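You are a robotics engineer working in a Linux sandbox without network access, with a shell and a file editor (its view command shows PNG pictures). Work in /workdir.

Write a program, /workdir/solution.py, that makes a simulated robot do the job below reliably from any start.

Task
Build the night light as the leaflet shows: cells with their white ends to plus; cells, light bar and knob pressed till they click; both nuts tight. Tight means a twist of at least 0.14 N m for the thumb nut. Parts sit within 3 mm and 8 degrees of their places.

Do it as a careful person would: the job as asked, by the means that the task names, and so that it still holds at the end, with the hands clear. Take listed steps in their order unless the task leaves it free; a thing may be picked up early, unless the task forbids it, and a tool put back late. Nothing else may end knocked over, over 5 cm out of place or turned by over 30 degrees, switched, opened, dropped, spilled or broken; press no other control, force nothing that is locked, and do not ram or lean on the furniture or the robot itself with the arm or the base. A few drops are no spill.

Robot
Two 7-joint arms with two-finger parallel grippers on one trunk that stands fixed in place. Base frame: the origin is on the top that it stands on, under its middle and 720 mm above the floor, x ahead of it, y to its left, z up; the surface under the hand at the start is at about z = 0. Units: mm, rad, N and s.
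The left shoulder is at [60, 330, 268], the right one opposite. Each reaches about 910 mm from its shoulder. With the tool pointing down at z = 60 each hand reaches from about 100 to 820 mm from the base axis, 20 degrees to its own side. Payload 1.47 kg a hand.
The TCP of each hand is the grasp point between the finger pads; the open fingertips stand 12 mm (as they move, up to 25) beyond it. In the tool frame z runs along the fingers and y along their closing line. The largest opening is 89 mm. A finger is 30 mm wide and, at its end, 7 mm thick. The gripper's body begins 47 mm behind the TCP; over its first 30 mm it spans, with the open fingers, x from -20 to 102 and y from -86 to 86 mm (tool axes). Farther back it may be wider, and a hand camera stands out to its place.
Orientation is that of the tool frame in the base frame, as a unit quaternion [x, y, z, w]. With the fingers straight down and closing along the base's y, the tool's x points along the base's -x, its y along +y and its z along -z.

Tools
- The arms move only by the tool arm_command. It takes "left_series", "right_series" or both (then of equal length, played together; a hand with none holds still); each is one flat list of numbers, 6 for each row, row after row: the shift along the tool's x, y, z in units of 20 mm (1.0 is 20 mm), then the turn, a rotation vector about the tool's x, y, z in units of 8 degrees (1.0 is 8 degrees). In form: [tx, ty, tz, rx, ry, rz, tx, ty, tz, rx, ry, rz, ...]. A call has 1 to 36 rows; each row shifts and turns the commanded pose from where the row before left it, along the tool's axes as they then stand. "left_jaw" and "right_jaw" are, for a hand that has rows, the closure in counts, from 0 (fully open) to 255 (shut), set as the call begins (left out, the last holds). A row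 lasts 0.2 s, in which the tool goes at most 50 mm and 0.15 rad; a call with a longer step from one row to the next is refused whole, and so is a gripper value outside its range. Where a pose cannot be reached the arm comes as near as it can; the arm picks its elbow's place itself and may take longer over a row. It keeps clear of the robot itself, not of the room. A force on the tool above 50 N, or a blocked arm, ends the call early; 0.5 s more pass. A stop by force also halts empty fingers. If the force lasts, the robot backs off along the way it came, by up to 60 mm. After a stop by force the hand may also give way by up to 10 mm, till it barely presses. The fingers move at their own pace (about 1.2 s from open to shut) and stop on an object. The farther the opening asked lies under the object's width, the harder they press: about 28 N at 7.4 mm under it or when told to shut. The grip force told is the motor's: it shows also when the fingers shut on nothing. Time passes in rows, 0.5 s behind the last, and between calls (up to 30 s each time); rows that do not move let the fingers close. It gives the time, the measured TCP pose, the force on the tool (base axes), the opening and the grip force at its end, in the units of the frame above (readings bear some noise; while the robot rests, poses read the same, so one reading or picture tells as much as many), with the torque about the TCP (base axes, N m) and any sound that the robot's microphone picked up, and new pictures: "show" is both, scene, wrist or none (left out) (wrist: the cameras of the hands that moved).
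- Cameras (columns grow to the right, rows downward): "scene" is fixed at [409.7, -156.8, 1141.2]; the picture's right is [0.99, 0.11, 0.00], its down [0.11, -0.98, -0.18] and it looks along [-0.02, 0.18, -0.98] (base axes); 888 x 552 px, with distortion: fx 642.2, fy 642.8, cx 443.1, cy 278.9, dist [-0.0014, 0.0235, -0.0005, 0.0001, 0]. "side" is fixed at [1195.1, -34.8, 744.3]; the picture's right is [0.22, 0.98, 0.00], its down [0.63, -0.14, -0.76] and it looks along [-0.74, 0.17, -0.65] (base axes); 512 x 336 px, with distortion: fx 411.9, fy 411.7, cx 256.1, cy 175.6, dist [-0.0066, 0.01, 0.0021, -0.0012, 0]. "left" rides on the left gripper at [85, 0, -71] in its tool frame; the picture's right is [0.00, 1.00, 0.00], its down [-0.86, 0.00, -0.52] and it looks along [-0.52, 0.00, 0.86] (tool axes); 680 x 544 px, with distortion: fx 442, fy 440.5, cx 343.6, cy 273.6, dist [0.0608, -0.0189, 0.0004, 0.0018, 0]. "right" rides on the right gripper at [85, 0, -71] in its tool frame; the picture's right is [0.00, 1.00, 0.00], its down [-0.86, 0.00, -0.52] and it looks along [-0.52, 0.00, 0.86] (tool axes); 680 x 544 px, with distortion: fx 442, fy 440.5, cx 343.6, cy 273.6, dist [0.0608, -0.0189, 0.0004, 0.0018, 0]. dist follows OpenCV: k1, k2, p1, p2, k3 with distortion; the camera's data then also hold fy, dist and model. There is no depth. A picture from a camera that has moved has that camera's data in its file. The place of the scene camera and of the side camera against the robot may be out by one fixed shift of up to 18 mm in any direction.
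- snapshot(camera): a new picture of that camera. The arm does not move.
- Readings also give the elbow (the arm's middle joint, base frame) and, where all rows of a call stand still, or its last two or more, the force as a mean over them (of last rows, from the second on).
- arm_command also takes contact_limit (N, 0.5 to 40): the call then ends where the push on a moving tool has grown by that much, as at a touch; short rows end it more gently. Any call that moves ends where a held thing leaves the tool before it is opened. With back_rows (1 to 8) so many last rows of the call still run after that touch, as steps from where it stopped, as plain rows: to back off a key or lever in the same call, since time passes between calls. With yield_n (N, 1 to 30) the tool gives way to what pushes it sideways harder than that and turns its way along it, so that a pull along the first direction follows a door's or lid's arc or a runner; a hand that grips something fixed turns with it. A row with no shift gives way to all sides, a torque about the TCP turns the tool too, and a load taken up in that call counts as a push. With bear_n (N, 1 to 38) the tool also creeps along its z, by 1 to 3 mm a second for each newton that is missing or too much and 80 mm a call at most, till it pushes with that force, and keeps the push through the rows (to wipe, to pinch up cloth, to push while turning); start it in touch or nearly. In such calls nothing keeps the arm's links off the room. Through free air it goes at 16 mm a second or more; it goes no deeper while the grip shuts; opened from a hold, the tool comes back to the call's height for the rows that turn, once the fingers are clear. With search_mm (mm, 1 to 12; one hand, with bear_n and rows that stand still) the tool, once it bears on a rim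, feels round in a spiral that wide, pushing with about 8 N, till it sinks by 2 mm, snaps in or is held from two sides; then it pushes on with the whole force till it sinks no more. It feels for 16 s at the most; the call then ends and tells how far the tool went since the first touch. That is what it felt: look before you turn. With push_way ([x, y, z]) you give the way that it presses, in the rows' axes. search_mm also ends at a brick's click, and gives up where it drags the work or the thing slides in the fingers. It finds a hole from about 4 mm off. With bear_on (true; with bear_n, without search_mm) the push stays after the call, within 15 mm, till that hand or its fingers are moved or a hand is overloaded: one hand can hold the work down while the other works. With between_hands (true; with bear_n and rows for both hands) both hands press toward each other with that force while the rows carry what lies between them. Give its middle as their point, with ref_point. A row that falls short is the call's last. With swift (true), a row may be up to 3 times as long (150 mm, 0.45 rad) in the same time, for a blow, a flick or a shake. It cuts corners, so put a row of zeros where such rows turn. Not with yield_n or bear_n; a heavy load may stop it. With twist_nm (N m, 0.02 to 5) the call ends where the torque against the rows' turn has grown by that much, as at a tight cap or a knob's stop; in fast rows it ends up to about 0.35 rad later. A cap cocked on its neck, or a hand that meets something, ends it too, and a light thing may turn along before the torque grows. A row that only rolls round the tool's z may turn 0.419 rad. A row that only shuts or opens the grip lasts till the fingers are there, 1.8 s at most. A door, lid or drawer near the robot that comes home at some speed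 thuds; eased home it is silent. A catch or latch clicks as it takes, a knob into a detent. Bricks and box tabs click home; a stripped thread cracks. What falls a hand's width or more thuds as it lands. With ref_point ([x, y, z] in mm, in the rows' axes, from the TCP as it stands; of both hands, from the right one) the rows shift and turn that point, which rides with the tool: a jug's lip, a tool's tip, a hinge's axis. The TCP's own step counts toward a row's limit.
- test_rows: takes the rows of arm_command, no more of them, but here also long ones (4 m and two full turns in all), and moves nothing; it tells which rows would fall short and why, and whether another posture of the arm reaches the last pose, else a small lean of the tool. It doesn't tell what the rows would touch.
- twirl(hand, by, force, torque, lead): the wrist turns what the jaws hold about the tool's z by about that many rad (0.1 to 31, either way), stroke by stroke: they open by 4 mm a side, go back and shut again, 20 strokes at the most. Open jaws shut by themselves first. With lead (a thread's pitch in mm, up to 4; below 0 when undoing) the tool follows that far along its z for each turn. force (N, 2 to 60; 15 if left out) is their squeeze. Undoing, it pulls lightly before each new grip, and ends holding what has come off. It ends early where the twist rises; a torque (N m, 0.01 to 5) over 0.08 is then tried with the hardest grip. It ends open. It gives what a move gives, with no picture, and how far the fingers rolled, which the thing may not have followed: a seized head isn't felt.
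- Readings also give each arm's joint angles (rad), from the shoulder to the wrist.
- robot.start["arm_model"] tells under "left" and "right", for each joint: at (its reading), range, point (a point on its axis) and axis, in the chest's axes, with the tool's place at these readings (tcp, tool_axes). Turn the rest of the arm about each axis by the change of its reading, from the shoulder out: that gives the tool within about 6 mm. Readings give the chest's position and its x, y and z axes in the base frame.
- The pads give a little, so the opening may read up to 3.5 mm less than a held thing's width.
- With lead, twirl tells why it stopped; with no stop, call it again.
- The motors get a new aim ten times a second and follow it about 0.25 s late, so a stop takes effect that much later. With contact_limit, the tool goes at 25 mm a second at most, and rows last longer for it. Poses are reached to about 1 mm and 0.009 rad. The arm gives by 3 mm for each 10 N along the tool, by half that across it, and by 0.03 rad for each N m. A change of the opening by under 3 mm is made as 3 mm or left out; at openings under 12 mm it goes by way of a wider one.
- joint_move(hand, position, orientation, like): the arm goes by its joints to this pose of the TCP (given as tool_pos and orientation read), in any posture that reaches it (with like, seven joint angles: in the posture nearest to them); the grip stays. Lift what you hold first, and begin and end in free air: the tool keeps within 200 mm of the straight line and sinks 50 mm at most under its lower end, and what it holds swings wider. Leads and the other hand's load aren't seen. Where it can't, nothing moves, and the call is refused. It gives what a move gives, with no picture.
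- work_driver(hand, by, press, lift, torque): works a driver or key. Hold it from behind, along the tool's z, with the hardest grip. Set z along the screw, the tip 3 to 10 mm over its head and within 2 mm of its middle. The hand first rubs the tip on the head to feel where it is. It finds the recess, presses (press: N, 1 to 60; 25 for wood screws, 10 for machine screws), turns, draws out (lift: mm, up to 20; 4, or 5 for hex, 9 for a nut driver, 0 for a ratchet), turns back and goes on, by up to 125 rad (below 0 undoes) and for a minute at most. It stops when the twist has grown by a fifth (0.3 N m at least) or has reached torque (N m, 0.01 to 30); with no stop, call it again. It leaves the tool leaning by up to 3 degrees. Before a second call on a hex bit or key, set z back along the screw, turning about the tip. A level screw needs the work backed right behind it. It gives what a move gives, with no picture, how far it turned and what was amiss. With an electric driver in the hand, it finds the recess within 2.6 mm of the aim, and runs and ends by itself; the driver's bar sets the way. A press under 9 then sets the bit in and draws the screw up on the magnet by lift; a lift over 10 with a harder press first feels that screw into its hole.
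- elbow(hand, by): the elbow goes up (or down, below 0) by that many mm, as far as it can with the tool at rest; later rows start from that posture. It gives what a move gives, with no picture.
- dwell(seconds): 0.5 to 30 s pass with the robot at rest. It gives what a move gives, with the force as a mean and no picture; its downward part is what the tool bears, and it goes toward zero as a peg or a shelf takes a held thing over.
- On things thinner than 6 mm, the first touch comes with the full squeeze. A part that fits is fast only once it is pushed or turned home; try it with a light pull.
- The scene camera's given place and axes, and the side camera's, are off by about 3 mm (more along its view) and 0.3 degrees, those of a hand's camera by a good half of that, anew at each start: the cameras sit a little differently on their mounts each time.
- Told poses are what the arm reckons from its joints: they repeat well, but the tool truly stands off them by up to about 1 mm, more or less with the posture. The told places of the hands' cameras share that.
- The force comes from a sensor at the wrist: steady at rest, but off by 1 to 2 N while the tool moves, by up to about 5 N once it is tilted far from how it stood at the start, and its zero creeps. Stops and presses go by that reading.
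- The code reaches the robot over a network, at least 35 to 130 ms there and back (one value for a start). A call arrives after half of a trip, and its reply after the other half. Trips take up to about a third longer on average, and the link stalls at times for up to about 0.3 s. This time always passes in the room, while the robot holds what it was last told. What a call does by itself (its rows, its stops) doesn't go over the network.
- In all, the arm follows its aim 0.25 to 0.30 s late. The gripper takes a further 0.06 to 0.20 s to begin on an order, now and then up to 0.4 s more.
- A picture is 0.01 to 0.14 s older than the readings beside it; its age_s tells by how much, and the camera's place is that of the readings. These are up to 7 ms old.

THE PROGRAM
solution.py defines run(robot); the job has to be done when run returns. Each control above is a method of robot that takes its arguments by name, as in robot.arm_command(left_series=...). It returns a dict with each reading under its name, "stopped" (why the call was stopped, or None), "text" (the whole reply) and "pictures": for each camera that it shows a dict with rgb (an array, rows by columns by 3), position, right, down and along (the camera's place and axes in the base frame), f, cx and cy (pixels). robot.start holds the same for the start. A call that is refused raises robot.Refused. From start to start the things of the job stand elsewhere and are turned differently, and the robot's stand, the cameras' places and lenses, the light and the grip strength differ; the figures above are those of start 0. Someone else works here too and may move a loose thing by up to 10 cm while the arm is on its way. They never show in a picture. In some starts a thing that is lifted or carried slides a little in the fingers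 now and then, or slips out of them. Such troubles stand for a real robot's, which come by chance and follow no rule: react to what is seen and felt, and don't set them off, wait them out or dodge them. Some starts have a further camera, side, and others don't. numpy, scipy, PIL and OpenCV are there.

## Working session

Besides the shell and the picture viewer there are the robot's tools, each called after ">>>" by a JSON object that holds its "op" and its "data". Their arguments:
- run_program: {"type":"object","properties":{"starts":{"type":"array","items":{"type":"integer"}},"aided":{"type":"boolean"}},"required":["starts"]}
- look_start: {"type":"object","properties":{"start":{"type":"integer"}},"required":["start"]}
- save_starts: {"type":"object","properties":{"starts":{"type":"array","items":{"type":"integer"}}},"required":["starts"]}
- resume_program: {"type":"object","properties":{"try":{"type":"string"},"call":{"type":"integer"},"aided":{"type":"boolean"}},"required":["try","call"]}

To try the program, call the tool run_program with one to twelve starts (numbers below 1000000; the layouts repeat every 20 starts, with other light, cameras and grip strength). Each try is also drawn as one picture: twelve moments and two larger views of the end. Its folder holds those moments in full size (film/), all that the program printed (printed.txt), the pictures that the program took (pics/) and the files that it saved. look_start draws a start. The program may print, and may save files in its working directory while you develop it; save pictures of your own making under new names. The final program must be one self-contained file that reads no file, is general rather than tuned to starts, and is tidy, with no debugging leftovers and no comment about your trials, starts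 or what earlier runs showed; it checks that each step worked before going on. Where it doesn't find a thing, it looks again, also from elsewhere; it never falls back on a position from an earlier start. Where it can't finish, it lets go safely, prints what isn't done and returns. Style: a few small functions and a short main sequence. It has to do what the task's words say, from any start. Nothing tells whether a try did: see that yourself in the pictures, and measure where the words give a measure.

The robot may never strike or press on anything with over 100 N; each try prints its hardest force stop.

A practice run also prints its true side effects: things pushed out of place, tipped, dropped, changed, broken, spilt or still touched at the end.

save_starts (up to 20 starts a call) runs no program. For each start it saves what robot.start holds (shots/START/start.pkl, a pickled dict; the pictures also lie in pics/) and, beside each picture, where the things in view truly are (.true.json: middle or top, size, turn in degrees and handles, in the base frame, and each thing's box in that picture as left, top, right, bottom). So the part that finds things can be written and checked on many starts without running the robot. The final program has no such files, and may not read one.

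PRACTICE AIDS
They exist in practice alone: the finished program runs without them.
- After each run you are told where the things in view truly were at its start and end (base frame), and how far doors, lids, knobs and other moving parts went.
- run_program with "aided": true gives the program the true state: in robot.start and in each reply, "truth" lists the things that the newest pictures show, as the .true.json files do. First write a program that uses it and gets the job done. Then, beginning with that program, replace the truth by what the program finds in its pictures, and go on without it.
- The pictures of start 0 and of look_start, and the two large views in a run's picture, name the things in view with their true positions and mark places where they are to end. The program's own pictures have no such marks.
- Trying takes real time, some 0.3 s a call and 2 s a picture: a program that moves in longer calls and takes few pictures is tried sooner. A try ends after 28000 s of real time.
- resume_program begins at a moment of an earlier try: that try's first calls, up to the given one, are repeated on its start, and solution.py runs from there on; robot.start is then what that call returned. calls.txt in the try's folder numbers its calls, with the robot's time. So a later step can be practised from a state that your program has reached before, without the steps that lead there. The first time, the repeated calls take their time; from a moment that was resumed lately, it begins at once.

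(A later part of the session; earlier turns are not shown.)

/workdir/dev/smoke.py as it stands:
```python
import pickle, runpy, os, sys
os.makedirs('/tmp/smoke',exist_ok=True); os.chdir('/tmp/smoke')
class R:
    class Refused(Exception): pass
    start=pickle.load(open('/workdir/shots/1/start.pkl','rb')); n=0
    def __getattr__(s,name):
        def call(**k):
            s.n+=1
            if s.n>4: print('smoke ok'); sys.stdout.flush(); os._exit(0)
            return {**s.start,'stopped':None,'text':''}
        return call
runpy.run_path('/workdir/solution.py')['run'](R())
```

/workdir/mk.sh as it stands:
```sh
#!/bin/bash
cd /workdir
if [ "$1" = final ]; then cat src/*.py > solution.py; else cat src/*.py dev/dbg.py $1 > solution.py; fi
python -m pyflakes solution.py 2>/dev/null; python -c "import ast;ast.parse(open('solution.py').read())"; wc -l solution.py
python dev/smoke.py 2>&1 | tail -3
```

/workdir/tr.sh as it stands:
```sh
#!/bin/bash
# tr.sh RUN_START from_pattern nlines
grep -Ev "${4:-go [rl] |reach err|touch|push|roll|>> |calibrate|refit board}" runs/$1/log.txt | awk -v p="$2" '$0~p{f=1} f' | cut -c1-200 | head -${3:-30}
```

>>> {"op": "run_program", "data": {"starts": [221,225,227,234]}}

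```text
start 221: the program ran to its end; ended at 647 s after 312 calls; force stops 0; side effects: none; picture: runs/035_start221/film.png
truly, at the start (base frame, mm): slotted cover middle [413.0, 87.0, 29.0], turned -100.0 degrees; forest panel middle [580.0, 305.0, 38.0], turned 90.0 degrees; mountain panel middle [495.0, 305.0, 52.0], turned 90.0 degrees; sun panel middle [408.0, 305.0, 68.0], turned 90.0 degrees; battery cell middle [477.0, -242.0, 7.0], turned 126.0 degrees; battery cell middle [529.0, -143.0, 17.0], turned 178.0 degrees; light bar middle [551.0, -51.0, 21.0], turned 162.0 degrees; thumb nut middle [440.0, -145.0, 29.0], turned 90.0 degrees; thumb nut middle [440.0, -80.0, 29.0], turned 90.0 degrees; dimmer knob middle [331.0, -103.0, 18.0], turned 8.0 degrees; night light base middle [520.0, 100.0, 39.0], turned 90.0 degrees; night light kit board middle [490.0, 100.0, 14.0], turned 90.0 degrees; night light leaflet middle [172.0, -12.0, 133.0], turned 94.0 degrees
truly, at the end (base frame, mm): slotted cover middle [413.0, 87.0, 29.0], turned -100.0 degrees; forest panel middle [580.0, 305.0, 38.0], turned 90.0 degrees; mountain panel middle [495.0, 305.0, 52.0], turned 90.0 degrees; sun panel middle [408.0, 305.0, 68.0], turned 90.0 degrees; battery cell middle [477.0, -242.0, 7.0], turned 126.0 degrees; battery cell middle [501.0, 130.0, 31.0], turned 90.0 degrees; light bar middle [381.0, -75.0, 17.0], turned 120.0 degrees; thumb nut middle [440.0, -145.0, 29.0], turned 90.0 degrees; thumb nut middle [440.0, -80.0, 29.0], turned 90.0 degrees; dimmer knob middle [549.0, 101.0, 31.0], turned 122.0 degrees
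no grip was found for the cell

start 225: the program ran to its end; ended at 101 s after 41 calls; force stops 0; side effects: none; picture: runs/035_start225/film.png
truly, at the start (base frame, mm): slotted cover middle [367.0, 35.0, 29.0], turned 106.0 degrees; forest panel middle [580.0, 205.0, 38.0], turned 90.0 degrees; mountain panel middle [495.0, 205.0, 52.0], turned 90.0 degrees; sun panel middle [410.0, 205.0, 68.0], turned 90.0 degrees; battery cell middle [527.0, -338.0, 7.0], turned -25.0 degrees; battery cell middle [380.0, -164.0, 17.0], turned -35.0 degrees; light bar middle [535.0, -162.0, 19.0], turned -169.0 degrees; thumb nut middle [440.0, -245.0, 29.0], turned 90.0 degrees; thumb nut middle [440.0, -180.0, 29.0], turned 90.0 degrees; dimmer knob middle [663.0, -213.0, 11.0], turned -99.0 degrees; night light base middle [520.0, 0.0, 39.0], turned 90.0 degrees; night light kit board middle [490.0, 0.0, 14.0], turned 90.0 degrees; night light leaflet middle [181.0, -31.0, 133.0], turned 94.0 degrees
truly, at the end (base frame, mm): slotted cover middle [367.0, 35.0, 29.0], turned 106.0 degrees; forest panel middle [580.0, 205.0, 38.0], turned 90.0 degrees; mountain panel middle [495.0, 205.0, 52.0], turned 90.0 degrees; sun panel middle [410.0, 205.0, 68.0], turned 90.0 degrees; battery cell middle [527.0, -338.0, 7.0], turned -25.0 degrees; battery cell middle [380.0, -164.0, 17.0], turned -35.0 degrees; light bar middle [535.0, -162.0, 19.0], turned -169.0 degrees; thumb nut middle [440.0, -245.0, 29.0], turned 90.0 degrees; thumb nut middle [440.0, -180.0, 29.0], turned 90.0 degrees; dimmer knob middle [663.0, -213.0, 11.0], turned -99.0 degrees; night light base middle [520.0, 0.0, 39.0], turned 90.0 degrees; night light kit board middle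 [490.0, 0.0, 14.0], turned 90.0 degrees; corner clip middle [537.0, -40.0, -194.0], turned 90.0 degrees; mold kit board middle [422.0, -240.0, -200.0], turned 90.0 degrees
CRASH  1646, in _wedge
    b.locate(t); plan = plan_grip(b, t, choices); pick(b, t, plan); a = plan.arm
                                                  ~~~~^^^^^^^^^^^^
  File "solution.py", line 1216, in pick
    arm.grip(plan.gap)
    ^^^^^^^^
AttributeError: 'NoneType' object has no attribute 'grip'

start 227: the program ran to its end; ended at 475 s after 236 calls; force stops 0; side effects: none; picture: runs/035_start227/film.png
truly, at the start (base frame, mm): slotted cover middle [374.0, -31.0, 29.0], turned 68.0 degrees; forest panel middle [580.0, 205.0, 38.0], turned 90.0 degrees; mountain panel middle [495.0, 205.0, 52.0], turned 90.0 degrees; sun panel middle [408.0, 205.0, 68.0], turned 90.0 degrees; battery cell middle [468.0, -343.0, 7.0], turned -154.0 degrees; battery cell middle [365.0, -216.0, 17.0], turned -77.0 degrees; light bar middle [613.0, -155.0, 18.0], turned -86.0 degrees; thumb nut middle [440.0, -245.0, 29.0], turned 90.0 degrees; thumb nut middle [440.0, -180.0, 29.0], turned 90.0 degrees; dimmer knob middle [553.0, -208.0, 18.0], turned -80.0 degrees; night light leaflet middle [176.0, -37.0, 133.0], turned 89.0 degrees; night light kit board middle [490.0, 0.0, 14.0], turned 90.0 degrees; night light base middle [520.0, 0.0, 39.0], turned 90.0 degrees
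truly, at the end (base frame, mm): slotted cover middle [374.0, -31.0, 29.0], turned 68.0 degrees; forest panel middle [580.0, 205.0, 38.0], turned 90.0 degrees; mountain panel middle [495.0, 205.0, 52.0], turned 90.0 degrees; sun panel middle [409.0, 205.0, 68.0], turned 90.0 degrees; battery cell middle [468.0, -343.0, 7.0], turned -154.0 degrees; battery cell middle [502.0, 29.0, 31.0], turned 90.0 degrees; light bar middle [615.0, -155.0, 18.0], turned -86.0 degrees; thumb nut middle [440.0, -245.0, 29.0], turned 90.0 degrees; thumb nut middle [440.0, -180.0, 29.0], turned 90.0 degrees; dimmer knob middle [550.0, 0.0, 31.0], turned -34.0 degrees
the cell slipped out of the fingers

start 234: the program ran to its end; ended at 98 s after 41 calls; force stops 0; side effects: none; picture: runs/035_start234/film.png
truly, at the start (base frame, mm): slotted cover middle [331.0, 57.0, 29.0], turned 63.0 degrees; forest panel middle [626.0, 88.0, 38.0], turned 45.0 degrees; mountain panel middle [566.0, 148.0, 52.0], turned 45.0 degrees; sun panel middle [505.0, 210.0, 68.0], turned 45.0 degrees; battery cell middle [183.0, -212.0, 12.0], turned 25.0 degrees; battery cell middle [148.0, -199.0, 7.0], turned -4.0 degrees; light bar middle [396.0, -183.0, 17.0], turned -63.0 degrees; thumb nut middle [209.0, -131.0, 29.0], turned 45.0 degrees; thumb nut middle [255.0, -85.0, 29.0], turned 45.0 degrees; dimmer knob middle [101.0, -63.0, 11.0], turned -136.0 degrees; night light base middle [438.0, -14.0, 39.0], turned 45.0 degrees; night light kit board middle [417.0, 7.0, 14.0], turned 45.0 degrees; night light leaflet middle [294.0, 316.0, 133.0], turned 51.0 degrees
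truly, at the end (base frame, mm): slotted cover middle [331.0, 57.0, 29.0], turned 63.0 degrees; forest panel middle [626.0, 88.0, 38.0], turned 45.0 degrees; mountain panel middle [566.0, 148.0, 52.0], turned 45.0 degrees; sun panel middle [505.0, 210.0, 68.0], turned 45.0 degrees; battery cell middle [183.0, -212.0, 12.0], turned 25.0 degrees; battery cell middle [148.0, -199.0, 7.0], turned -4.0 degrees; light bar middle [396.0, -183.0, 17.0], turned -63.0 degrees; thumb nut middle [209.0, -131.0, 29.0], turned 45.0 degrees; thumb nut middle [255.0, -85.0, 29.0], turned 45.0 degrees; dimmer knob middle [101.0, -63.0, 11.0], turned -136.0 degrees; night light kit board middle [417.0, 7.0, 14.0], turned 45.0 degrees; night light base middle [438.0, -14.0, 39.0], turned 45.0 degrees; night light leaflet middle [294.0, 316.0, 133.0], turned 51.0 degrees
CRASH  1646, in _wedge
    b.locate(t); plan = plan_grip(b, t, choices); pick(b, t, plan); a = plan.arm
                                                  ~~~~^^^^^^^^^^^^
  File "solution.py", line 1216, in pick
    arm.grip(plan.gap)
    ^^^^^^^^
AttributeError: 'NoneType' object has no attribute 'grip'
```

```bash
cd /workdir; ./tr.sh 035_start221 "WEDGED knob" 75 "go [rl] |reach err|roll|>> |calibrate|refit board|refit base|passing|push|touch" | cut -c1-170; ./tr.sh 035_start227 "WEDGED knob" 20 "go [rl] |reach err|roll|>> |calibrate|refit board|refit base|passing" | cut -c1-170
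```

```text
#49 112s WEDGED knob
#54 120s   refit light bar n2 0.88 [551.6 -51.3 22.6] yaw 161.4 lean 0.9
#54 120s   refit knob n2 0.56 [509.6 -64.9 22.5] yaw 65.1 lean 85.0
#58 130s   refit knob n4 0.57 [509.6 -65.1 22.5] yaw 71.7 lean 84.6
#58 130s seat? knob inf miss [-41.0 -165.1 -9.2]
#58 130s plan knob direct inf 
#58 130s plan knob detour inf  (6 cpu)
#58 130s plan knob detour inf  (6 cpu)
#58 130s plan light bar detour 0.1 left gap 49 grip [0.0 0.0 30.1] z [0.00 -0.00 -1.00] tool z [-0.01 -0.01 -1.00]
#64 153s picked light bar last look 0.88 [551.5 -51.2 22.4] yaw 161.5 lean 0.9 in tool [-0.5 0.0 22.3] gap 36.0 F [0.2 0.1 0.7]
#75 170s released
#82 178s   refit knob n2 0.74 [506.2 -64.4 20.5] yaw 71.6 lean 92.8
#86 190s   refit knob n4 0.72 [506.3 -64.5 20.7] yaw 71.2 lean 93.1
#86 190s seat? knob inf miss [-44.3 -164.5 -11.0]
#86 190s plan knob direct inf 
#86 190s plan knob detour inf  (5 cpu)
#86 190s plan knob detour inf  (5 cpu)
#94 223s dragged True
#99 231s   refit knob n2 0.18 [620.1 -11.4 17.8] yaw -75.6 lean 103.8
#99 231s search knob 0.66 [530.7 -66.9 20.4] yaw -67.4 lean 89.3
#105 240s   refit knob n2 0.73 [530.5 -67.0 20.8] yaw 113.7 lean 93.4
#109 246s   refit knob n4 0.81 [530.5 -67.3 21.0] yaw 112.4 lean 90.7
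#109 246s seat? knob inf miss [-20.1 -167.3 -10.7]
#109 246s plan knob direct inf 
#109 246s plan knob detour 32.5 right gap 21 grip [22.3 -12.0 8.1] z [-1.00 -0.00 0.00] tool z [-0.25 -0.09 -0.96] (4 cpu)
#109 246s plan knob detour 32.5 right gap 21 grip [22.3 -12.0 8.1] z [-1.00 -0.00 0.00] tool z [-0.25 -0.09 -0.96] (4 cpu)
#121 276s picked knob last look 0.61 [531.0 -66.9 20.7] yaw 112.5 lean 90.8 in tool [-12.0 0.0 22.4] gap 16.0 F [-0.1 0.1 0.3]
#128 288s released
#133 295s   refit cell n2 0.90 [528.8 -142.3 17.2] yaw 177.9 lean 0.4
#133 295s   refit knob n2 0.76 [552.3 -99.1 20.1] yaw 90.1 lean 88.9
#137 306s   refit knob n4 0.77 [552.5 -99.0 20.5] yaw 88.9 lean 89.3
#137 306s seat? knob inf miss [1.9 -199.1 -11.2]
#137 306s plan knob direct inf 
#137 306s plan knob detour 3.0 right gap 34 grip [-21.3 0.0 12.0] z [0.93 -0.00 -0.36] tool z [0.00 0.35 -0.94]
#137 306s plan knob detour 3.0 right gap 34 grip [-21.3 0.0 12.0] z [0.93 -0.00 -0.36] tool z [0.00 0.35 -0.94]
#143 319s picked knob last look 0.82 [552.2 -98.9 20.6] yaw 88.8 lean 89.3 in tool [4.2 0.0 21.1] gap 21.6 F [0.0 0.2 -0.2]
#154 338s released
#161 348s   refit cell n2 0.91 [528.8 -142.6 17.0] yaw 177.6 lean 1.0
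#161 348s   refit knob n2 0.83 [549.2 -99.7 17.6] yaw 0.3 lean 2.7
#161 348s seat? knob inf miss [-1.4 -199.7 -14.1]
#161 348s plan knob direct 0.9 right gap 34 grip [0.0 0.0 30.3] z [0.00 -0.00 -1.00] tool z [-0.04 0.03 -1.00] (3 cpu)
#167 363s picked knob last look 0.81 [549.2 -99.6 17.6] yaw 141.3 lean 2.7 in tool [0.1 0.0 22.3] gap 20.8 F [0.4 -0.1 0.1]
#173 370s   held 0.66 in tool [0.1 0.0 22.4] turn [0.0 -0.0 0.0] [519.2 131.6 72.6] yaw 45.3 lean 0.2
#175 373s   held 0.71 in tool [0.1 0.1 22.4] turn [0.0 0.0 -0.0] [550.1 99.6 55.4] yaw 44.9 lean 0.2
#179 380s released
#184 387s   refit knob n2 0.85 [550.3 100.1 31.5] yaw 90.6 lean 1.9
#184 387s seat? knob 0.6 miss [-0.2 0.3 0.6]
#208 426s   refit knob n2 0.84 [550.1 99.8 30.6] yaw 82.6 lean 1.8
#208 426s seat? knob -0.8 miss [-0.0 -0.2 -0.8]
#208 426s === DONE knob (51 cpu)
#213 434s   refit cell n2 0.86 [528.6 -143.2 17.2] yaw 178.0 lean 3.3
#217 440s   refit cell n2 0.91 [528.7 -143.3 17.7] yaw 177.8 lean 3.1
#217 440s plan cell detour 1.9 right gap 27 grip [-12.0 -0.0 28.7] z [0.00 0.00 -1.00] tool z [0.00 0.01 -1.00]
#229 461s picked cell last look 0.85 [529.2 -142.7 17.6] yaw 177.7 lean 0.5 in tool [-11.6 0.0 21.4] gap 14.0 F [0.0 0.0 0.4]
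#236 474s released
#236 474s WEDGED cell
#241 481s   refit cell n2 0.89 [511.5 -104.4 17.1] yaw -141.3 lean 3.1
#241 481s seat? cell inf miss [9.5 -233.8 -14.1]
#241 481s plan cell direct inf 
#241 481s plan cell detour inf  (4 cpu)
#241 481s plan cell detour inf  (4 cpu)
#245 502s dragged False
#245 502s !!! TROUBLE no grip was found for the cell 
#256 522s   refit cell n2 0.88 [511.5 -104.6 16.8] yaw -141.4 lean 2.2
#256 522s seat? cell inf miss [9.8 -234.5 -14.2]
#256 522s plan cell direct inf 
#256 522s plan cell detour inf  (4 cpu)
#256 522s plan cell detour inf  (4 cpu)
#265 558s dragged True
#270 568s   refit cell n2 0.89 [619.0 12.0 16.8] yaw -140.7 lean 1.2
#270 568s seat? cell inf miss [117.3 -117.9 -14.0]
#270 568s plan cell direct 2.3 right gap 27 grip [-0.0 -0.0 28.7] z [0.00 0.00 -1.00] tool z [0.01 0.00 -1.00]
#276 580s picked cell last look 0.89 [619.2 11.8 16.9] yaw -140.6 lean 0.4 in tool [-0.0 -0.0 22.2] gap 14.0 F [-0.1 0.1 0.8]
#282 590s   held 0.74 in tool [0.2 0.0 21.9] turn [0.0 0.2 -0.0] [546.8 130.0 74.0] yaw 89.9 lean 0.4
#284 592s   held 0.75 in tool [0.2 -0.0 21.9] turn [-0.0 0.2 -0.0] [501.9 129.9 57.6] yaw 89.9 lean 0.4
#57 130s WEDGED knob
#62 138s   refit knob n2 0.73 [511.1 -162.8 16.9] yaw 13.5 lean 1.8
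#62 138s seat? knob inf miss [-39.4 -163.0 -13.1]
#62 138s plan knob direct inf 
#62 138s plan knob detour inf  (9 cpu)
#62 138s plan knob detour inf  (9 cpu)
#68 169s    touch True r [512.3 -162.7 51.0] gap 0.0 F [-0.5 0.0 0.4] Mz 0.0
#69 171s    push 8 r [511.4 -162.7 51.0] gap 0.0 F [1.5 0.8 5.6] Mz 0.01
#71 178s    push 0 r [412.6 -142.4 50.9] gap 0.0 F [-0.7 -0.4 2.6] Mz 0.0
#72 181s dragged True
#77 189s   refit knob n2 0.84 [412.4 -142.6 16.9] yaw 41.8 lean 1.6
#77 189s seat? knob inf miss [-138.1 -142.8 -13.1]
#77 189s plan knob direct 0.4 right gap 34 grip [0.0 0.0 30.3] z [0.00 -0.00 -1.00] tool z [0.02 0.01 -1.00]
#84 202s    touch False r [412.2 -142.7 39.3] gap 34.1 F [0.0 0.0 0.0] Mz 0.01
#85 204s picked knob last look 0.84 [412.6 -142.4 16.9] yaw 32.4 lean 1.6 in tool [-0.2 0.0 22.5] gap 21.1 F [0.0 -0.1 0.0]
#92 215s   held 0.69 in tool [-0.2 -0.0 21.5] turn [-0.0 -0.0 0.0] [527.8 38.3 71.9] yaw 29.7 lean 0.2
#94 217s   held 0.74 in tool [-0.2 -0.0 21.6] turn [-0.0 0.0 0.0] [550.8 0.3 55.4] yaw 30.1 lean 0.1
#96 221s    touch True r [551.3 0.6 53.9] gap 21.1 F [0.1 -0.1 0.9] Mz 0.01
#98 224s released
#103 231s   refit knob n2 0.83 [551.1 0.5 31.7] yaw 90.6 lean 2.1
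```

```bash
cd /workdir; for f in runs/0{1[5-9],2[0-9],3[0-5]}_*/log.txt; do awk -v f=${f:5:12} '/ picked /{p=$0; pt=$2; pc=$1; n=0} /TROUBLE.*slipped/{s=$0; w=1; split(p,a,"["); printf "%s %s %s pick %s[%s -> slip %s %s :: ", f, $6,$7, pt, substr(a[2],1,18), $1, $2; nm=$6} w&&/seat\? /{split(last,b,"["); print substr(b[2],1,42); w=0} /refit (cell|knob|thumb|light|cover|forest|mount|sun)/{last=$0} END{if(w)print "lost"}' $f; done 2>/dev/null; ./tr.sh 034_start219 "picked cell" 22 "reach err|touch|push|roll|calibrate|refit board" | cut -c1-170
```

```text
015_start59/ cell slipped pick 75s[356.1 -121.4 16.4] -> slip #36 75s :: 355.6 -121.9 16.2] yaw 80.2 lean 6.1 | d 
015_start59/ thumb nut pick 324s[381.6 74.6 28.1] y -> slip #231 370s :: 440.0 -79.7 27.3] yaw 35.0 lean 0.3 | d 
015_start61/ cell slipped pick 160s[476.8 -242.3 7.1]  -> slip #89 161s :: 476.7 -242.2 7.4] yaw 126.0 lean 0.9 | d 
015_start61/ sun panel pick 1071s[409.3 304.9 67.7]  -> slip #574 1072s :: lost
015_start75/ cell slipped pick [ -> slip #32 73s :: 199.8 -242.1 7.0] yaw -156.0 lean 13.6 | d
015_start75/ knob slipped pick 1113s[208.7 38.1 12.5] y -> slip #619 1143s :: 330.6 54.2 16.7] yaw -159.4 lean 0.9 | d 
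019_start125 light bar pick 195s[535.3 -162.0 19.4] -> slip #114 197s :: 534.7 -162.6 19.7] yaw 9.8 lean 16.1 | d 
020_start143 light bar pick 288s[311.1 -248.4 19.4] -> slip #166 294s :: 388.4 -135.5 16.5] yaw 121.8 lean 22.5 | d
020_start145 cell slipped pick 162s[527.7 -337.8 7.3]  -> slip #87 168s :: 532.6 -260.7 16.9] yaw -45.0 lean 2.1 | d 
020_start145 thumb nut pick 413s[440.9 -244.7 28.2] -> slip #231 416s :: 441.0 -244.7 28.7] yaw 8.4 lean 0.2 | d 
020_start150 cell slipped pick 154s[323.5 188.3 6.8] y -> slip #86 161s :: 381.9 94.6 17.0] yaw 59.8 lean 3.6 | d 
020_start150 thumb nut pick 669s[244.2 -95.4 28.1]  -> slip #350 674s :: 589.6 166.8 16.1] yaw -41.7 lean 90.1 | d 
020_start151 mountain panel pick 1140s[495.5 305.3 52.2]  -> slip #578 1147s :: 467.2 109.3 50.7] yaw -90.7 lean 15.3 | d 
020_start159 light bar pick 220s[584.1 -151.3 20.9] -> slip #131 228s :: 445.0 107.7 18.9] yaw 67.5 lean 4.6 | d 
025_start125 cover slipped pick 548s[396.0 -40.3 27.8]  -> slip #84 554s :: 403.9 -54.5 19.8] yaw -92.5 lean 161.6 | d
029_start163 light bar pick 238s[311.2 -249.7 20.7] -> slip #131 241s :: 313.7 -250.7 21.3] yaw -137.6 lean 11.9 | 
029_start166 cell slipped pick 199s[612.5 -180.5 16.4] -> slip #111 205s :: 462.5 -115.4 16.5] yaw -138.8 lean 1.6 | d
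029_start166 light bar pick 317s[590.0 -104.5 20.5] -> slip #182 322s :: 524.5 23.4 30.3] yaw -91.2 lean 34.2 | d 
029_start166 thumb nut pick 920s[441.0 -144.6 27.9] -> slip #491 921s :: 440.7 -144.4 27.3] yaw -47.1 lean 0.1 | d 
029_start170 cell slipped pick 168s[323.0 188.6 6.8] y -> slip #91 175s :: 423.7 139.8 16.8] yaw -142.4 lean 3.0 | d 
029_start173 cell slipped pick 113s[233.9 -19.0 16.5]  -> slip #57 122s :: 446.6 19.3 36.9] yaw 44.7 lean 2.2 | d 
034_start214 knob slipped pick 1092s[321.5 37.8 20.5] y -> slip #542 1095s :: 324.3 38.9 17.1] yaw -5.5 lean 0.2
034_start217 cell slipped pick 296s[215.9 -311.5 7.6]  -> slip #162 298s :: 215.5 -311.8 7.7] yaw -2.7 lean 3.2
034_start217 thumb nut pick 827s[209.4 -131.0 28.4] -> slip #450 828s :: 209.3 -131.7 28.9] yaw -76.3 lean 0.3
034_start219 cell slipped pick 167s[535.7 -237.9 6.8]  -> slip #89 173s :: lost
035_start227 cell slipped pick 364s[554.8 -196.4 19.4] -> slip #179 371s :: 541.7 -140.6 22.6] yaw -173.3 lean 15.5
#33 84s picked cell last look 0.87 [356.6 -122.8 18.0] yaw 80.6 lean 1.0 in tool [0.7 0.0 20.7] gap 13.9 F [-0.1 0.1 0.3]
#38 93s    go l [458 130 95] q [0.6 0.1 -0.1 2.3 0.0 0.7 -1.1] links 44
#39 94s   held 0.71 in tool [1.0 -0.1 20.3] turn [-0.0 0.2 -0.0] [457.6 128.5 75.4] yaw 90.3 lean 0.4
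#39 94s   refit base n1 0.70 [521.0 100.4 39.0] yaw 90.3 lean 0.0
#40 95s    go l [503 131 78] q [0.4 0.3 -0.0 2.2 0.0 0.7 -1.2] links 45
#41 96s   held 0.71 in tool [1.0 -0.1 20.3] turn [-0.0 0.1 -0.0] [502.8 129.3 58.0] yaw 90.3 lean 0.2
#41 96s   refit base n2 0.70 [521.0 100.2 39.0] yaw 90.2 lean 0.0
#43 99s     >> stopped in row 9 (left hand): the force on the tool changed by as much as was asked; the commanded pose now lies on the row's line, as far along as the too
#45 102s released
#46 103s    go l [503 123 117] q [0.4 0.2 -0.0 2.1 0.0 0.8 -1.1] links 45
#49 109s    go l [509 129 117] q [0.4 0.2 0.0 2.1 0.0 0.8 0.4] links 45
#50 110s   refit base n2 0.76 [521.0 100.8 39.2] yaw 90.2 lean 0.0
#50 110s   refit cell n2 0.89 [503.4 129.8 36.8] yaw 90.4 lean 6.8
#50 110s seat? cell 5.6 miss [0.5 -0.5 5.6]
#52 113s    go l [503 130 104] q [0.4 0.2 0.0 2.1 0.0 0.8 0.4] links 45
#54 117s     >> stopped in row 6 (left hand): the force on the tool changed by as much as was asked; the commanded pose now lies on the row's line, as far along as the to
#57 121s     >> heard: snap
#62 129s    go l [509 130 116] q [0.4 0.2 0.0 2.1 0.0 0.8 0.4] links 45
#65 135s    go l [503 124 116] q [0.4 0.2 0.0 2.1 -0.0 0.8 -1.1] links 45
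#66 136s   refit base n2 0.76 [520.9 100.8 39.3] yaw 90.2 lean 0.0
#66 136s   refit cell n2 0.88 [503.0 129.7 31.7] yaw 90.6 lean 5.2
#66 136s seat? cell 0.4 miss [0.2 -0.6 0.4]
```

```bash
cd /workdir; ./mk.sh
```

```text
1642 solution.py
smoke ok
```

>>> {"op": "run_program", "data": {"starts": [222,223,224,226,228,229,230,231,232,233,235,236]}}

```text
start 222: the program ran to its end; ended at 1219 s after 622 calls; force stops 0; side effects: none; picture: runs/036_start222/film.png
truly, at the start (base frame, mm): slotted cover middle [359.0, 115.0, 29.0], turned -123.0 degrees; forest panel middle [626.0, 88.0, 38.0], turned 45.0 degrees; mountain panel middle [566.0, 148.0, 52.0], turned 45.0 degrees; sun panel middle [505.0, 210.0, 68.0], turned 45.0 degrees; battery cell middle [194.0, -252.0, 7.0], turned -152.0 degrees; battery cell middle [83.0, -167.0, 7.0], turned 137.0 degrees; light bar middle [329.0, -254.0, 20.0], turned -11.0 degrees; thumb nut middle [209.0, -131.0, 29.0], turned 45.0 degrees; thumb nut middle [255.0, -85.0, 29.0], turned 45.0 degrees; dimmer knob middle [425.0, -226.0, 12.0], turned -166.0 degrees; night light base middle [438.0, -14.0, 39.0], turned 45.0 degrees; night light kit board middle [417.0, 7.0, 14.0], turned 45.0 degrees; night light leaflet middle [257.0, 278.0, 133.0], turned 44.0 degrees
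truly, at the end (base frame, mm): slotted cover middle [427.0, -1.0, 39.0], turned -136.0 degrees; forest panel middle [438.0, -12.0, 77.0], turned 44.0 degrees; mountain panel middle [427.0, -1.0, 91.0], turned 44.0 degrees; sun panel middle [417.0, 9.0, 108.0], turned 44.0 degrees; battery cell middle [447.0, 19.0, 31.0], turned 44.0 degrees; battery cell middle [405.0, -22.0, 31.0], turned 44.0 degrees; light bar middle [427.0, -1.0, 40.0], turned 44.0 degrees; thumb nut middle [366.0, -59.0, 65.0], turned 56.0 degrees; thumb nut middle [487.0, 58.0, 65.0], turned 81.0 degrees; dimmer knob middle [460.0, -35.0, 31.0], turned 10.0 degrees; night light leaflet middle [257.0, 278.0, 133.0], turned 44.0 degrees

start 223: the program ran to its end; ended at 1029 s after 538 calls; force stops 0; side effects: none; picture: runs/036_start223/film.png
truly, at the start (base frame, mm): slotted cover middle [343.0, 81.0, 29.0], turned 45.0 degrees; forest panel middle [626.0, 88.0, 38.0], turned 45.0 degrees; mountain panel middle [566.0, 148.0, 52.0], turned 45.0 degrees; sun panel middle [505.0, 210.0, 68.0], turned 45.0 degrees; battery cell middle [177.0, -214.0, 7.0], turned 84.0 degrees; battery cell middle [161.0, -85.0, 17.0], turned -24.0 degrees; light bar middle [311.0, -249.0, 20.0], turned -137.0 degrees; thumb nut middle [209.0, -131.0, 29.0], turned 45.0 degrees; thumb nut middle [255.0, -85.0, 29.0], turned 45.0 degrees; dimmer knob middle [496.0, -132.0, 18.0], turned -64.0 degrees; night light base middle [438.0, -14.0, 39.0], turned 45.0 degrees; night light kit board middle [417.0, 7.0, 14.0], turned 45.0 degrees; night light leaflet middle [255.0, 277.0, 133.0], turned 42.0 degrees
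truly, at the end (base frame, mm): slotted cover middle [425.0, 2.0, 39.0], turned 45.0 degrees; forest panel middle [626.0, 88.0, 38.0], turned 45.0 degrees; mountain panel middle [566.0, 149.0, 52.0], turned 45.0 degrees; sun panel middle [505.0, 210.0, 68.0], turned 45.0 degrees; battery cell middle [404.0, -20.0, 31.0], turned 46.0 degrees; battery cell middle [445.0, 22.0, 31.0], turned 45.0 degrees; light bar middle [425.0, 1.0, 40.0], turned 45.0 degrees; thumb nut middle [209.0, -131.0, 29.0], turned 45.0 degrees; thumb nut middle [357.0, -47.0, 65.0], turned 65.0 degrees; dimmer knob middle [496.0, -132.0, 18.0], turned -64.0 degrees; night light leaflet middle [255.0, 277.0, 133.0], turned 42.0 degrees
the cell is not where it was
the cell slipped out of the fingers
the thumb nut slipped out of the fingers
the thumb nut was not found
the thumb nut was not found
the thumb nut was not found
the thumb nut was not found
the thumb nut was not found
the thumb nut could not be put in its place; not done: thumb nut, thumb nut, knob, forest panel, mountain panel, sun panel

start 224: the program ran to its end; ended at 1162 s after 625 calls; force stops 0; side effects: none; picture: runs/036_start224/film.png
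truly, at the start (base frame, mm): slotted cover middle [347.0, 105.0, 29.0], turned -138.0 degrees; forest panel middle [626.0, 88.0, 38.0], turned 45.0 degrees; mountain panel middle [566.0, 148.0, 52.0], turned 45.0 degrees; sun panel middle [505.0, 210.0, 68.0], turned 45.0 degrees; battery cell middle [167.0, -295.0, 7.0], turned 137.0 degrees; battery cell middle [167.0, -179.0, 14.0], turned -131.0 degrees; light bar middle [373.0, -149.0, 18.0], turned -57.0 degrees; thumb nut middle [209.0, -131.0, 29.0], turned 45.0 degrees; thumb nut middle [255.0, -85.0, 29.0], turned 45.0 degrees; dimmer knob middle [246.0, 17.0, 18.0], turned 43.0 degrees; night light leaflet middle [271.0, 297.0, 133.0], turned 46.0 degrees; night light kit board middle [417.0, 7.0, 14.0], turned 45.0 degrees; night light base middle [438.0, -14.0, 39.0], turned 45.0 degrees
truly, at the end (base frame, mm): slotted cover middle [427.0, 5.0, 39.0], turned -135.0 degrees; forest panel middle [437.0, -5.0, 77.0], turned 45.0 degrees; mountain panel middle [426.0, 5.0, 91.0], turned 45.0 degrees; sun panel middle [416.0, 16.0, 108.0], turned 45.0 degrees; battery cell middle [405.0, -16.0, 31.0], turned 45.0 degrees; battery cell middle [447.0, 26.0, 31.0], turned 45.0 degrees; light bar middle [426.0, 5.0, 40.0], turned 45.0 degrees; thumb nut middle [486.0, 65.0, 65.0], turned 77.0 degrees; thumb nut middle [367.0, -54.0, 65.0], turned 65.0 degrees; dimmer knob middle [460.0, -29.0, 31.0], turned 57.0 degrees; night light leaflet middle [271.0, 297.0, 133.0], turned 46.0 degrees

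start 226: the program ran to its end; ended at 648 s after 351 calls; force stops 0; side effects: none; picture: runs/036_start226/film.png
truly, at the start (base frame, mm): slotted cover middle [385.0, 100.0, 29.0], turned 90.0 degrees; forest panel middle [580.0, 305.0, 38.0], turned 90.0 degrees; mountain panel middle [495.0, 305.0, 52.0], turned 90.0 degrees; sun panel middle [409.0, 305.0, 68.0], turned 90.0 degrees; battery cell middle [529.0, -153.0, 17.0], turned 86.0 degrees; battery cell middle [612.0, -181.0, 17.0], turned 10.0 degrees; light bar middle [590.0, -105.0, 20.0], turned 90.0 degrees; thumb nut middle [440.0, -145.0, 29.0], turned 90.0 degrees; thumb nut middle [440.0, -80.0, 29.0], turned 90.0 degrees; dimmer knob middle [440.0, -211.0, 8.0], turned -132.0 degrees; night light base middle [520.0, 100.0, 39.0], turned 90.0 degrees; night light kit board middle [490.0, 100.0, 14.0], turned 90.0 degrees; night light leaflet middle [196.0, 67.0, 133.0], turned 88.0 degrees
truly, at the end (base frame, mm): slotted cover middle [385.0, 100.0, 29.0], turned 90.0 degrees; forest panel middle [580.0, 305.0, 38.0], turned 90.0 degrees; mountain panel middle [495.0, 305.0, 52.0], turned 90.0 degrees; sun panel middle [409.0, 305.0, 68.0], turned 90.0 degrees; battery cell middle [502.0, 128.0, 31.0], turned 90.0 degrees; battery cell middle [408.0, -34.0, 35.0], turned -177.0 degrees; light bar middle [590.0, -104.0, 20.0], turned 90.0 degrees; thumb nut middle [440.0, -145.0, 29.0], turned 90.0 degrees; thumb nut middle [440.0, -80.0, 29.0], turned 90.0 degrees; dimmer knob middle [440.0, -211.0, 8.0], turned -132.0 degrees
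the cell slipped out of the fingers
the cell was not found
the cell was not found
the cell was not found
the cell was not found
the cell was not found
the cell could not be put in its place; not done: cell, light bar, cover, thumb nut, thumb nut, knob, forest panel, mountain panel, sun panel

start 228: the program ran to its end; ended at 1397 s after 722 calls; force stops 0; side effects: none; picture: runs/036_start228/film.png
truly, at the start (base frame, mm): slotted cover middle [385.0, 100.0, 29.0], turned 90.0 degrees; forest panel middle [580.0, 305.0, 38.0], turned 90.0 degrees; mountain panel middle [495.0, 305.0, 52.0], turned 90.0 degrees; sun panel middle [409.0, 305.0, 68.0], turned 90.0 degrees; battery cell middle [527.0, -158.0, 17.0], turned 111.0 degrees; battery cell middle [352.0, -101.0, 17.0], turned 140.0 degrees; light bar middle [644.0, 115.0, 17.0], turned 93.0 degrees; thumb nut middle [440.0, -145.0, 29.0], turned 90.0 degrees; thumb nut middle [440.0, -80.0, 29.0], turned 90.0 degrees; dimmer knob middle [316.0, 193.0, 11.0], turned -91.0 degrees; night light kit board middle [490.0, 100.0, 14.0], turned 90.0 degrees; night light base middle [520.0, 100.0, 39.0], turned 90.0 degrees; night light leaflet middle [171.0, 5.0, 133.0], turned 92.0 degrees
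truly, at the end (base frame, mm): slotted cover middle [498.0, 103.0, 39.0], turned 90.0 degrees; forest panel middle [514.0, 103.0, 77.0], turned 90.0 degrees; mountain panel middle [499.0, 103.0, 91.0], turned 90.0 degrees; sun panel middle [483.0, 103.0, 108.0], turned 90.0 degrees; battery cell middle [499.0, 73.0, 31.0], turned 90.0 degrees; battery cell middle [499.0, 132.0, 31.0], turned 90.0 degrees; light bar middle [499.0, 103.0, 40.0], turned -90.0 degrees; thumb nut middle [499.0, 187.0, 65.0], turned 126.0 degrees; thumb nut middle [498.0, 19.0, 65.0], turned 90.0 degrees; dimmer knob middle [547.0, 103.0, 31.0], turned -36.0 degrees
the cell slipped out of the fingers
the light bar slipped out of the fingers
the knob slipped out of the fingers

start 229: the program ran to its end; ended at 1278 s after 636 calls; force stops 0; side effects: none; picture: runs/036_start229/film.png
truly, at the start (base frame, mm): slotted cover middle [385.0, 0.0, 29.0], turned 90.0 degrees; forest panel middle [580.0, 205.0, 38.0], turned 90.0 degrees; mountain panel middle [495.0, 205.0, 52.0], turned 90.0 degrees; sun panel middle [408.0, 205.0, 68.0], turned 90.0 degrees; battery cell middle [479.0, -324.0, 7.0], turned -148.0 degrees; battery cell middle [381.0, -307.0, 15.0], turned 98.0 degrees; light bar middle [627.0, -160.0, 17.0], turned -78.0 degrees; thumb nut middle [440.0, -245.0, 29.0], turned 90.0 degrees; thumb nut middle [440.0, -180.0, 29.0], turned 90.0 degrees; dimmer knob middle [567.0, -272.0, 18.0], turned 157.0 degrees; night light leaflet middle [204.0, 33.0, 133.0], turned 87.0 degrees; night light kit board middle [490.0, 0.0, 14.0], turned 90.0 degrees; night light base middle [520.0, 0.0, 39.0], turned 90.0 degrees
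truly, at the end (base frame, mm): slotted cover middle [499.0, 4.0, 39.0], turned 89.0 degrees; forest panel middle [515.0, 4.0, 77.0], turned 89.0 degrees; mountain panel middle [499.0, 4.0, 91.0], turned 89.0 degrees; sun panel middle [484.0, 5.0, 108.0], turned 89.0 degrees; battery cell middle [499.0, -27.0, 31.0], turned 90.0 degrees; battery cell middle [500.0, 32.0, 31.0], turned 89.0 degrees; light bar middle [499.0, 3.0, 40.0], turned -91.0 degrees; thumb nut middle [498.0, -81.0, 65.0], turned 96.0 degrees; thumb nut middle [500.0, 87.0, 65.0], turned 105.0 degrees; dimmer knob middle [547.0, 3.0, 31.0], turned 94.0 degrees

start 230: the program ran to its end; ended at 1205 s after 638 calls; force stops 0; side effects: none; picture: runs/036_start230/film.png
truly, at the start (base frame, mm): slotted cover middle [540.0, -64.0, 29.0], turned -126.0 degrees; forest panel middle [661.0, 124.0, 38.0], turned 45.0 degrees; mountain panel middle [601.0, 184.0, 52.0], turned 45.0 degrees; sun panel middle [540.0, 245.0, 68.0], turned 45.0 degrees; battery cell middle [256.0, -174.0, 17.0], turned 23.0 degrees; battery cell middle [323.0, 188.0, 7.0], turned 70.0 degrees; light bar middle [442.0, -169.0, 17.0], turned 145.0 degrees; thumb nut middle [244.0, -95.0, 29.0], turned 45.0 degrees; thumb nut middle [290.0, -49.0, 29.0], turned 45.0 degrees; dimmer knob middle [375.0, 34.0, 18.0], turned -96.0 degrees; night light kit board middle [453.0, 42.0, 14.0], turned 45.0 degrees; night light base middle [474.0, 21.0, 39.0], turned 45.0 degrees; night light leaflet middle [213.0, 234.0, 133.0], turned 47.0 degrees
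truly, at the end (base frame, mm): slotted cover middle [456.0, 30.0, 39.0], turned -135.0 degrees; forest panel middle [466.0, 19.0, 77.0], turned 45.0 degrees; mountain panel middle [456.0, 30.0, 91.0], turned 45.0 degrees; sun panel middle [445.0, 40.0, 108.0], turned 45.0 degrees; battery cell middle [476.0, 51.0, 31.0], turned 45.0 degrees; battery cell middle [435.0, 9.0, 31.0], turned 45.0 degrees; light bar middle [456.0, 30.0, 40.0], turned -135.0 degrees; thumb nut middle [396.0, -29.0, 65.0], turned 26.0 degrees; thumb nut middle [515.0, 89.0, 65.0], turned 25.0 degrees; dimmer knob middle [490.0, -4.0, 31.0], turned 110.0 degrees; night light leaflet middle [213.0, 234.0, 133.0], turned 47.0 degrees
the cell slipped out of the fingers

start 231: the program ran to its end; ended at 1226 s after 670 calls; force stops 0; side effects: none; picture: runs/036_start231/film.png
truly, at the start (base frame, mm): slotted cover middle [385.0, 100.0, 29.0], turned 90.0 degrees; forest panel middle [580.0, 305.0, 38.0], turned 90.0 degrees; mountain panel middle [495.0, 305.0, 52.0], turned 90.0 degrees; sun panel middle [408.0, 305.0, 68.0], turned 90.0 degrees; battery cell middle [488.0, -215.0, 7.0], turned 176.0 degrees; battery cell middle [573.0, -111.0, 17.0], turned -116.0 degrees; light bar middle [638.0, -187.0, 12.0], turned -178.0 degrees; thumb nut middle [440.0, -145.0, 29.0], turned 90.0 degrees; thumb nut middle [440.0, -80.0, 29.0], turned 90.0 degrees; dimmer knob middle [378.0, -215.0, 8.0], turned -162.0 degrees; night light base middle [520.0, 100.0, 39.0], turned 90.0 degrees; night light kit board middle [490.0, 100.0, 14.0], turned 90.0 degrees; night light leaflet middle [195.0, 58.0, 133.0], turned 91.0 degrees
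truly, at the end (base frame, mm): slotted cover middle [495.0, 102.0, 39.0], turned 90.0 degrees; forest panel middle [511.0, 103.0, 77.0], turned 90.0 degrees; mountain panel middle [495.0, 102.0, 91.0], turned 90.0 degrees; sun panel middle [480.0, 102.0, 108.0], turned 90.0 degrees; battery cell middle [496.0, 72.0, 31.0], turned 90.0 degrees; battery cell middle [496.0, 131.0, 31.0], turned 90.0 degrees; light bar middle [496.0, 102.0, 40.0], turned 90.0 degrees; thumb nut middle [496.0, 186.0, 65.0], turned 120.0 degrees; thumb nut middle [496.0, 18.0, 65.0], turned 78.0 degrees; dimmer knob middle [544.0, 102.0, 31.0], turned -99.0 degrees

start 232: the program ran to its end; ended at 636 s after 314 calls; force stops 0; side effects: none; picture: runs/036_start232/film.png
truly, at the start (base frame, mm): slotted cover middle [385.0, 100.0, 29.0], turned 90.0 degrees; forest panel middle [580.0, 305.0, 38.0], turned 90.0 degrees; mountain panel middle [495.0, 305.0, 52.0], turned 90.0 degrees; sun panel middle [408.0, 305.0, 68.0], turned 90.0 degrees; battery cell middle [473.0, -215.0, 7.0], turned -174.0 degrees; battery cell middle [691.0, -139.0, 7.0], turned -91.0 degrees; light bar middle [653.0, 120.0, 12.0], turned 54.0 degrees; thumb nut middle [440.0, -145.0, 29.0], turned 90.0 degrees; thumb nut middle [440.0, -80.0, 29.0], turned 90.0 degrees; dimmer knob middle [349.0, -108.0, 18.0], turned 125.0 degrees; night light base middle [520.0, 100.0, 39.0], turned 90.0 degrees; night light kit board middle [490.0, 100.0, 14.0], turned 90.0 degrees; night light leaflet middle [204.0, 47.0, 133.0], turned 89.0 degrees
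truly, at the end (base frame, mm): slotted cover middle [503.0, 101.0, 39.0], turned 90.0 degrees; forest panel middle [580.0, 305.0, 38.0], turned 90.0 degrees; mountain panel middle [495.0, 305.0, 52.0], turned 90.0 degrees; sun panel middle [408.0, 305.0, 68.0], turned 90.0 degrees; battery cell middle [503.0, 130.0, 31.0], turned 90.0 degrees; battery cell middle [503.0, 71.0, 31.0], turned 90.0 degrees; light bar middle [503.0, 101.0, 40.0], turned -90.0 degrees; thumb nut middle [440.0, -145.0, 29.0], turned 90.0 degrees; thumb nut middle [520.0, -8.0, 20.0], turned -171.0 degrees; dimmer knob middle [349.0, -108.0, 18.0], turned 125.0 degrees
the thumb nut slipped out of the fingers
the thumb nut is out of reach
the thumb nut is out of reach
the thumb nut is out of reach
the thumb nut is out of reach
the thumb nut is out of reach
the thumb nut could not be put in its place; not done: thumb nut, thumb nut, knob, forest panel, mountain panel, sun panel

start 233: the program ran to its end; ended at 1287 s after 634 calls; force stops 0; side effects: none; picture: runs/036_start233/film.png
truly, at the start (base frame, mm): slotted cover middle [343.0, 81.0, 29.0], turned 45.0 degrees; forest panel middle [626.0, 88.0, 38.0], turned 45.0 degrees; mountain panel middle [566.0, 148.0, 52.0], turned 45.0 degrees; sun panel middle [505.0, 210.0, 68.0], turned 45.0 degrees; battery cell middle [161.0, -218.0, 7.0], turned 79.0 degrees; battery cell middle [317.0, -152.0, 17.0], turned 2.0 degrees; light bar middle [506.0, -129.0, 12.0], turned 85.0 degrees; thumb nut middle [209.0, -131.0, 29.0], turned 45.0 degrees; thumb nut middle [255.0, -85.0, 29.0], turned 45.0 degrees; dimmer knob middle [313.0, -288.0, 18.0], turned -42.0 degrees; night light leaflet middle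 [218.0, 236.0, 133.0], turned 51.0 degrees; night light kit board middle [417.0, 7.0, 14.0], turned 45.0 degrees; night light base middle [438.0, -14.0, 39.0], turned 45.0 degrees
truly, at the end (base frame, mm): slotted cover middle [425.0, -1.0, 39.0], turned 45.0 degrees; forest panel middle [436.0, -12.0, 77.0], turned 45.0 degrees; mountain panel middle [426.0, -1.0, 91.0], turned 45.0 degrees; sun panel middle [415.0, 10.0, 108.0], turned 45.0 degrees; battery cell middle [404.0, -22.0, 31.0], turned 45.0 degrees; battery cell middle [446.0, 20.0, 31.0], turned 45.0 degrees; light bar middle [426.0, -1.0, 40.0], turned -135.0 degrees; thumb nut middle [485.0, 58.0, 65.0], turned 91.0 degrees; thumb nut middle [366.0, -60.0, 65.0], turned 63.0 degrees; dimmer knob middle [459.0, -35.0, 31.0], turned 31.0 degrees; night light leaflet middle [218.0, 236.0, 133.0], turned 51.0 degrees
the cell is not where it was

start 235: the program ran to its end; ended at 1379 s after 693 calls; force stops 0; side effects: none; picture: runs/036_start235/film.png
truly, at the start (base frame, mm): slotted cover middle [356.0, 98.0, 29.0], turned 75.0 degrees; forest panel middle [626.0, 88.0, 38.0], turned 45.0 degrees; mountain panel middle [566.0, 148.0, 52.0], turned 45.0 degrees; sun panel middle [505.0, 210.0, 68.0], turned 45.0 degrees; battery cell middle [200.0, -216.0, 14.0], turned -149.0 degrees; battery cell middle [441.0, -225.0, 12.0], turned -25.0 degrees; light bar middle [282.0, -294.0, 7.0], turned -44.0 degrees; thumb nut middle [209.0, -131.0, 29.0], turned 45.0 degrees; thumb nut middle [255.0, -85.0, 29.0], turned 45.0 degrees; dimmer knob middle [209.0, 38.0, 13.0], turned -39.0 degrees; night light base middle [438.0, -14.0, 39.0], turned 45.0 degrees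; night light kit board middle [417.0, 7.0, 14.0], turned 45.0 degrees; night light leaflet middle [218.0, 235.0, 133.0], turned 46.0 degrees
truly, at the end (base frame, mm): slotted cover middle [421.0, -1.0, 39.0], turned 45.0 degrees; forest panel middle [432.0, -12.0, 77.0], turned 45.0 degrees; mountain panel middle [422.0, 0.0, 91.0], turned 45.0 degrees; sun panel middle [411.0, 10.0, 108.0], turned 45.0 degrees; battery cell middle [442.0, 19.0, 31.0], turned 44.0 degrees; battery cell middle [400.0, -22.0, 31.0], turned 45.0 degrees; light bar middle [422.0, -1.0, 40.0], turned -135.0 degrees; thumb nut middle [481.0, 58.0, 65.0], turned 79.0 degrees; thumb nut middle [362.0, -60.0, 65.0], turned 27.0 degrees; dimmer knob middle [455.0, -35.0, 31.0], turned -130.0 degrees; night light leaflet middle [218.0, 235.0, 133.0], turned 46.0 degrees

start 236: the program ran to its end; ended at 1152 s after 588 calls; force stops 0; side effects: none; picture: runs/036_start236/film.png
truly, at the start (base frame, mm): slotted cover middle [325.0, 99.0, 29.0], turned -126.0 degrees; forest panel middle [661.0, 124.0, 38.0], turned 45.0 degrees; mountain panel middle [601.0, 184.0, 52.0], turned 45.0 degrees; sun panel middle [540.0, 245.0, 68.0], turned 45.0 degrees; battery cell middle [193.0, -170.0, 7.0], turned -106.0 degrees; battery cell middle [610.0, 95.0, 17.0], turned -48.0 degrees; light bar middle [342.0, -199.0, 20.0], turned -112.0 degrees; thumb nut middle [244.0, -95.0, 29.0], turned 45.0 degrees; thumb nut middle [290.0, -49.0, 29.0], turned 45.0 degrees; dimmer knob middle [276.0, -122.0, 18.0], turned 124.0 degrees; night light leaflet middle [279.0, 298.0, 133.0], turned 46.0 degrees; night light kit board middle [453.0, 42.0, 14.0], turned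 45.0 degrees; night light base middle [474.0, 21.0, 39.0], turned 45.0 degrees
truly, at the end (base frame, mm): slotted cover middle [459.0, 34.0, 39.0], turned -137.0 degrees; forest panel middle [470.0, 23.0, 77.0], turned 43.0 degrees; mountain panel middle [459.0, 34.0, 91.0], turned 43.0 degrees; sun panel middle [449.0, 45.0, 108.0], turned 43.0 degrees; battery cell middle [437.0, 13.0, 31.0], turned 43.0 degrees; battery cell middle [480.0, 53.0, 31.0], turned 43.0 degrees; light bar middle [459.0, 33.0, 40.0], turned 44.0 degrees; thumb nut middle [398.0, -24.0, 65.0], turned 69.0 degrees; thumb nut middle [520.0, 91.0, 65.0], turned 72.0 degrees; dimmer knob middle [492.0, -1.0, 31.0], turned -62.0 degrees; night light leaflet middle [279.0, 298.0, 133.0], turned 46.0 degrees
```

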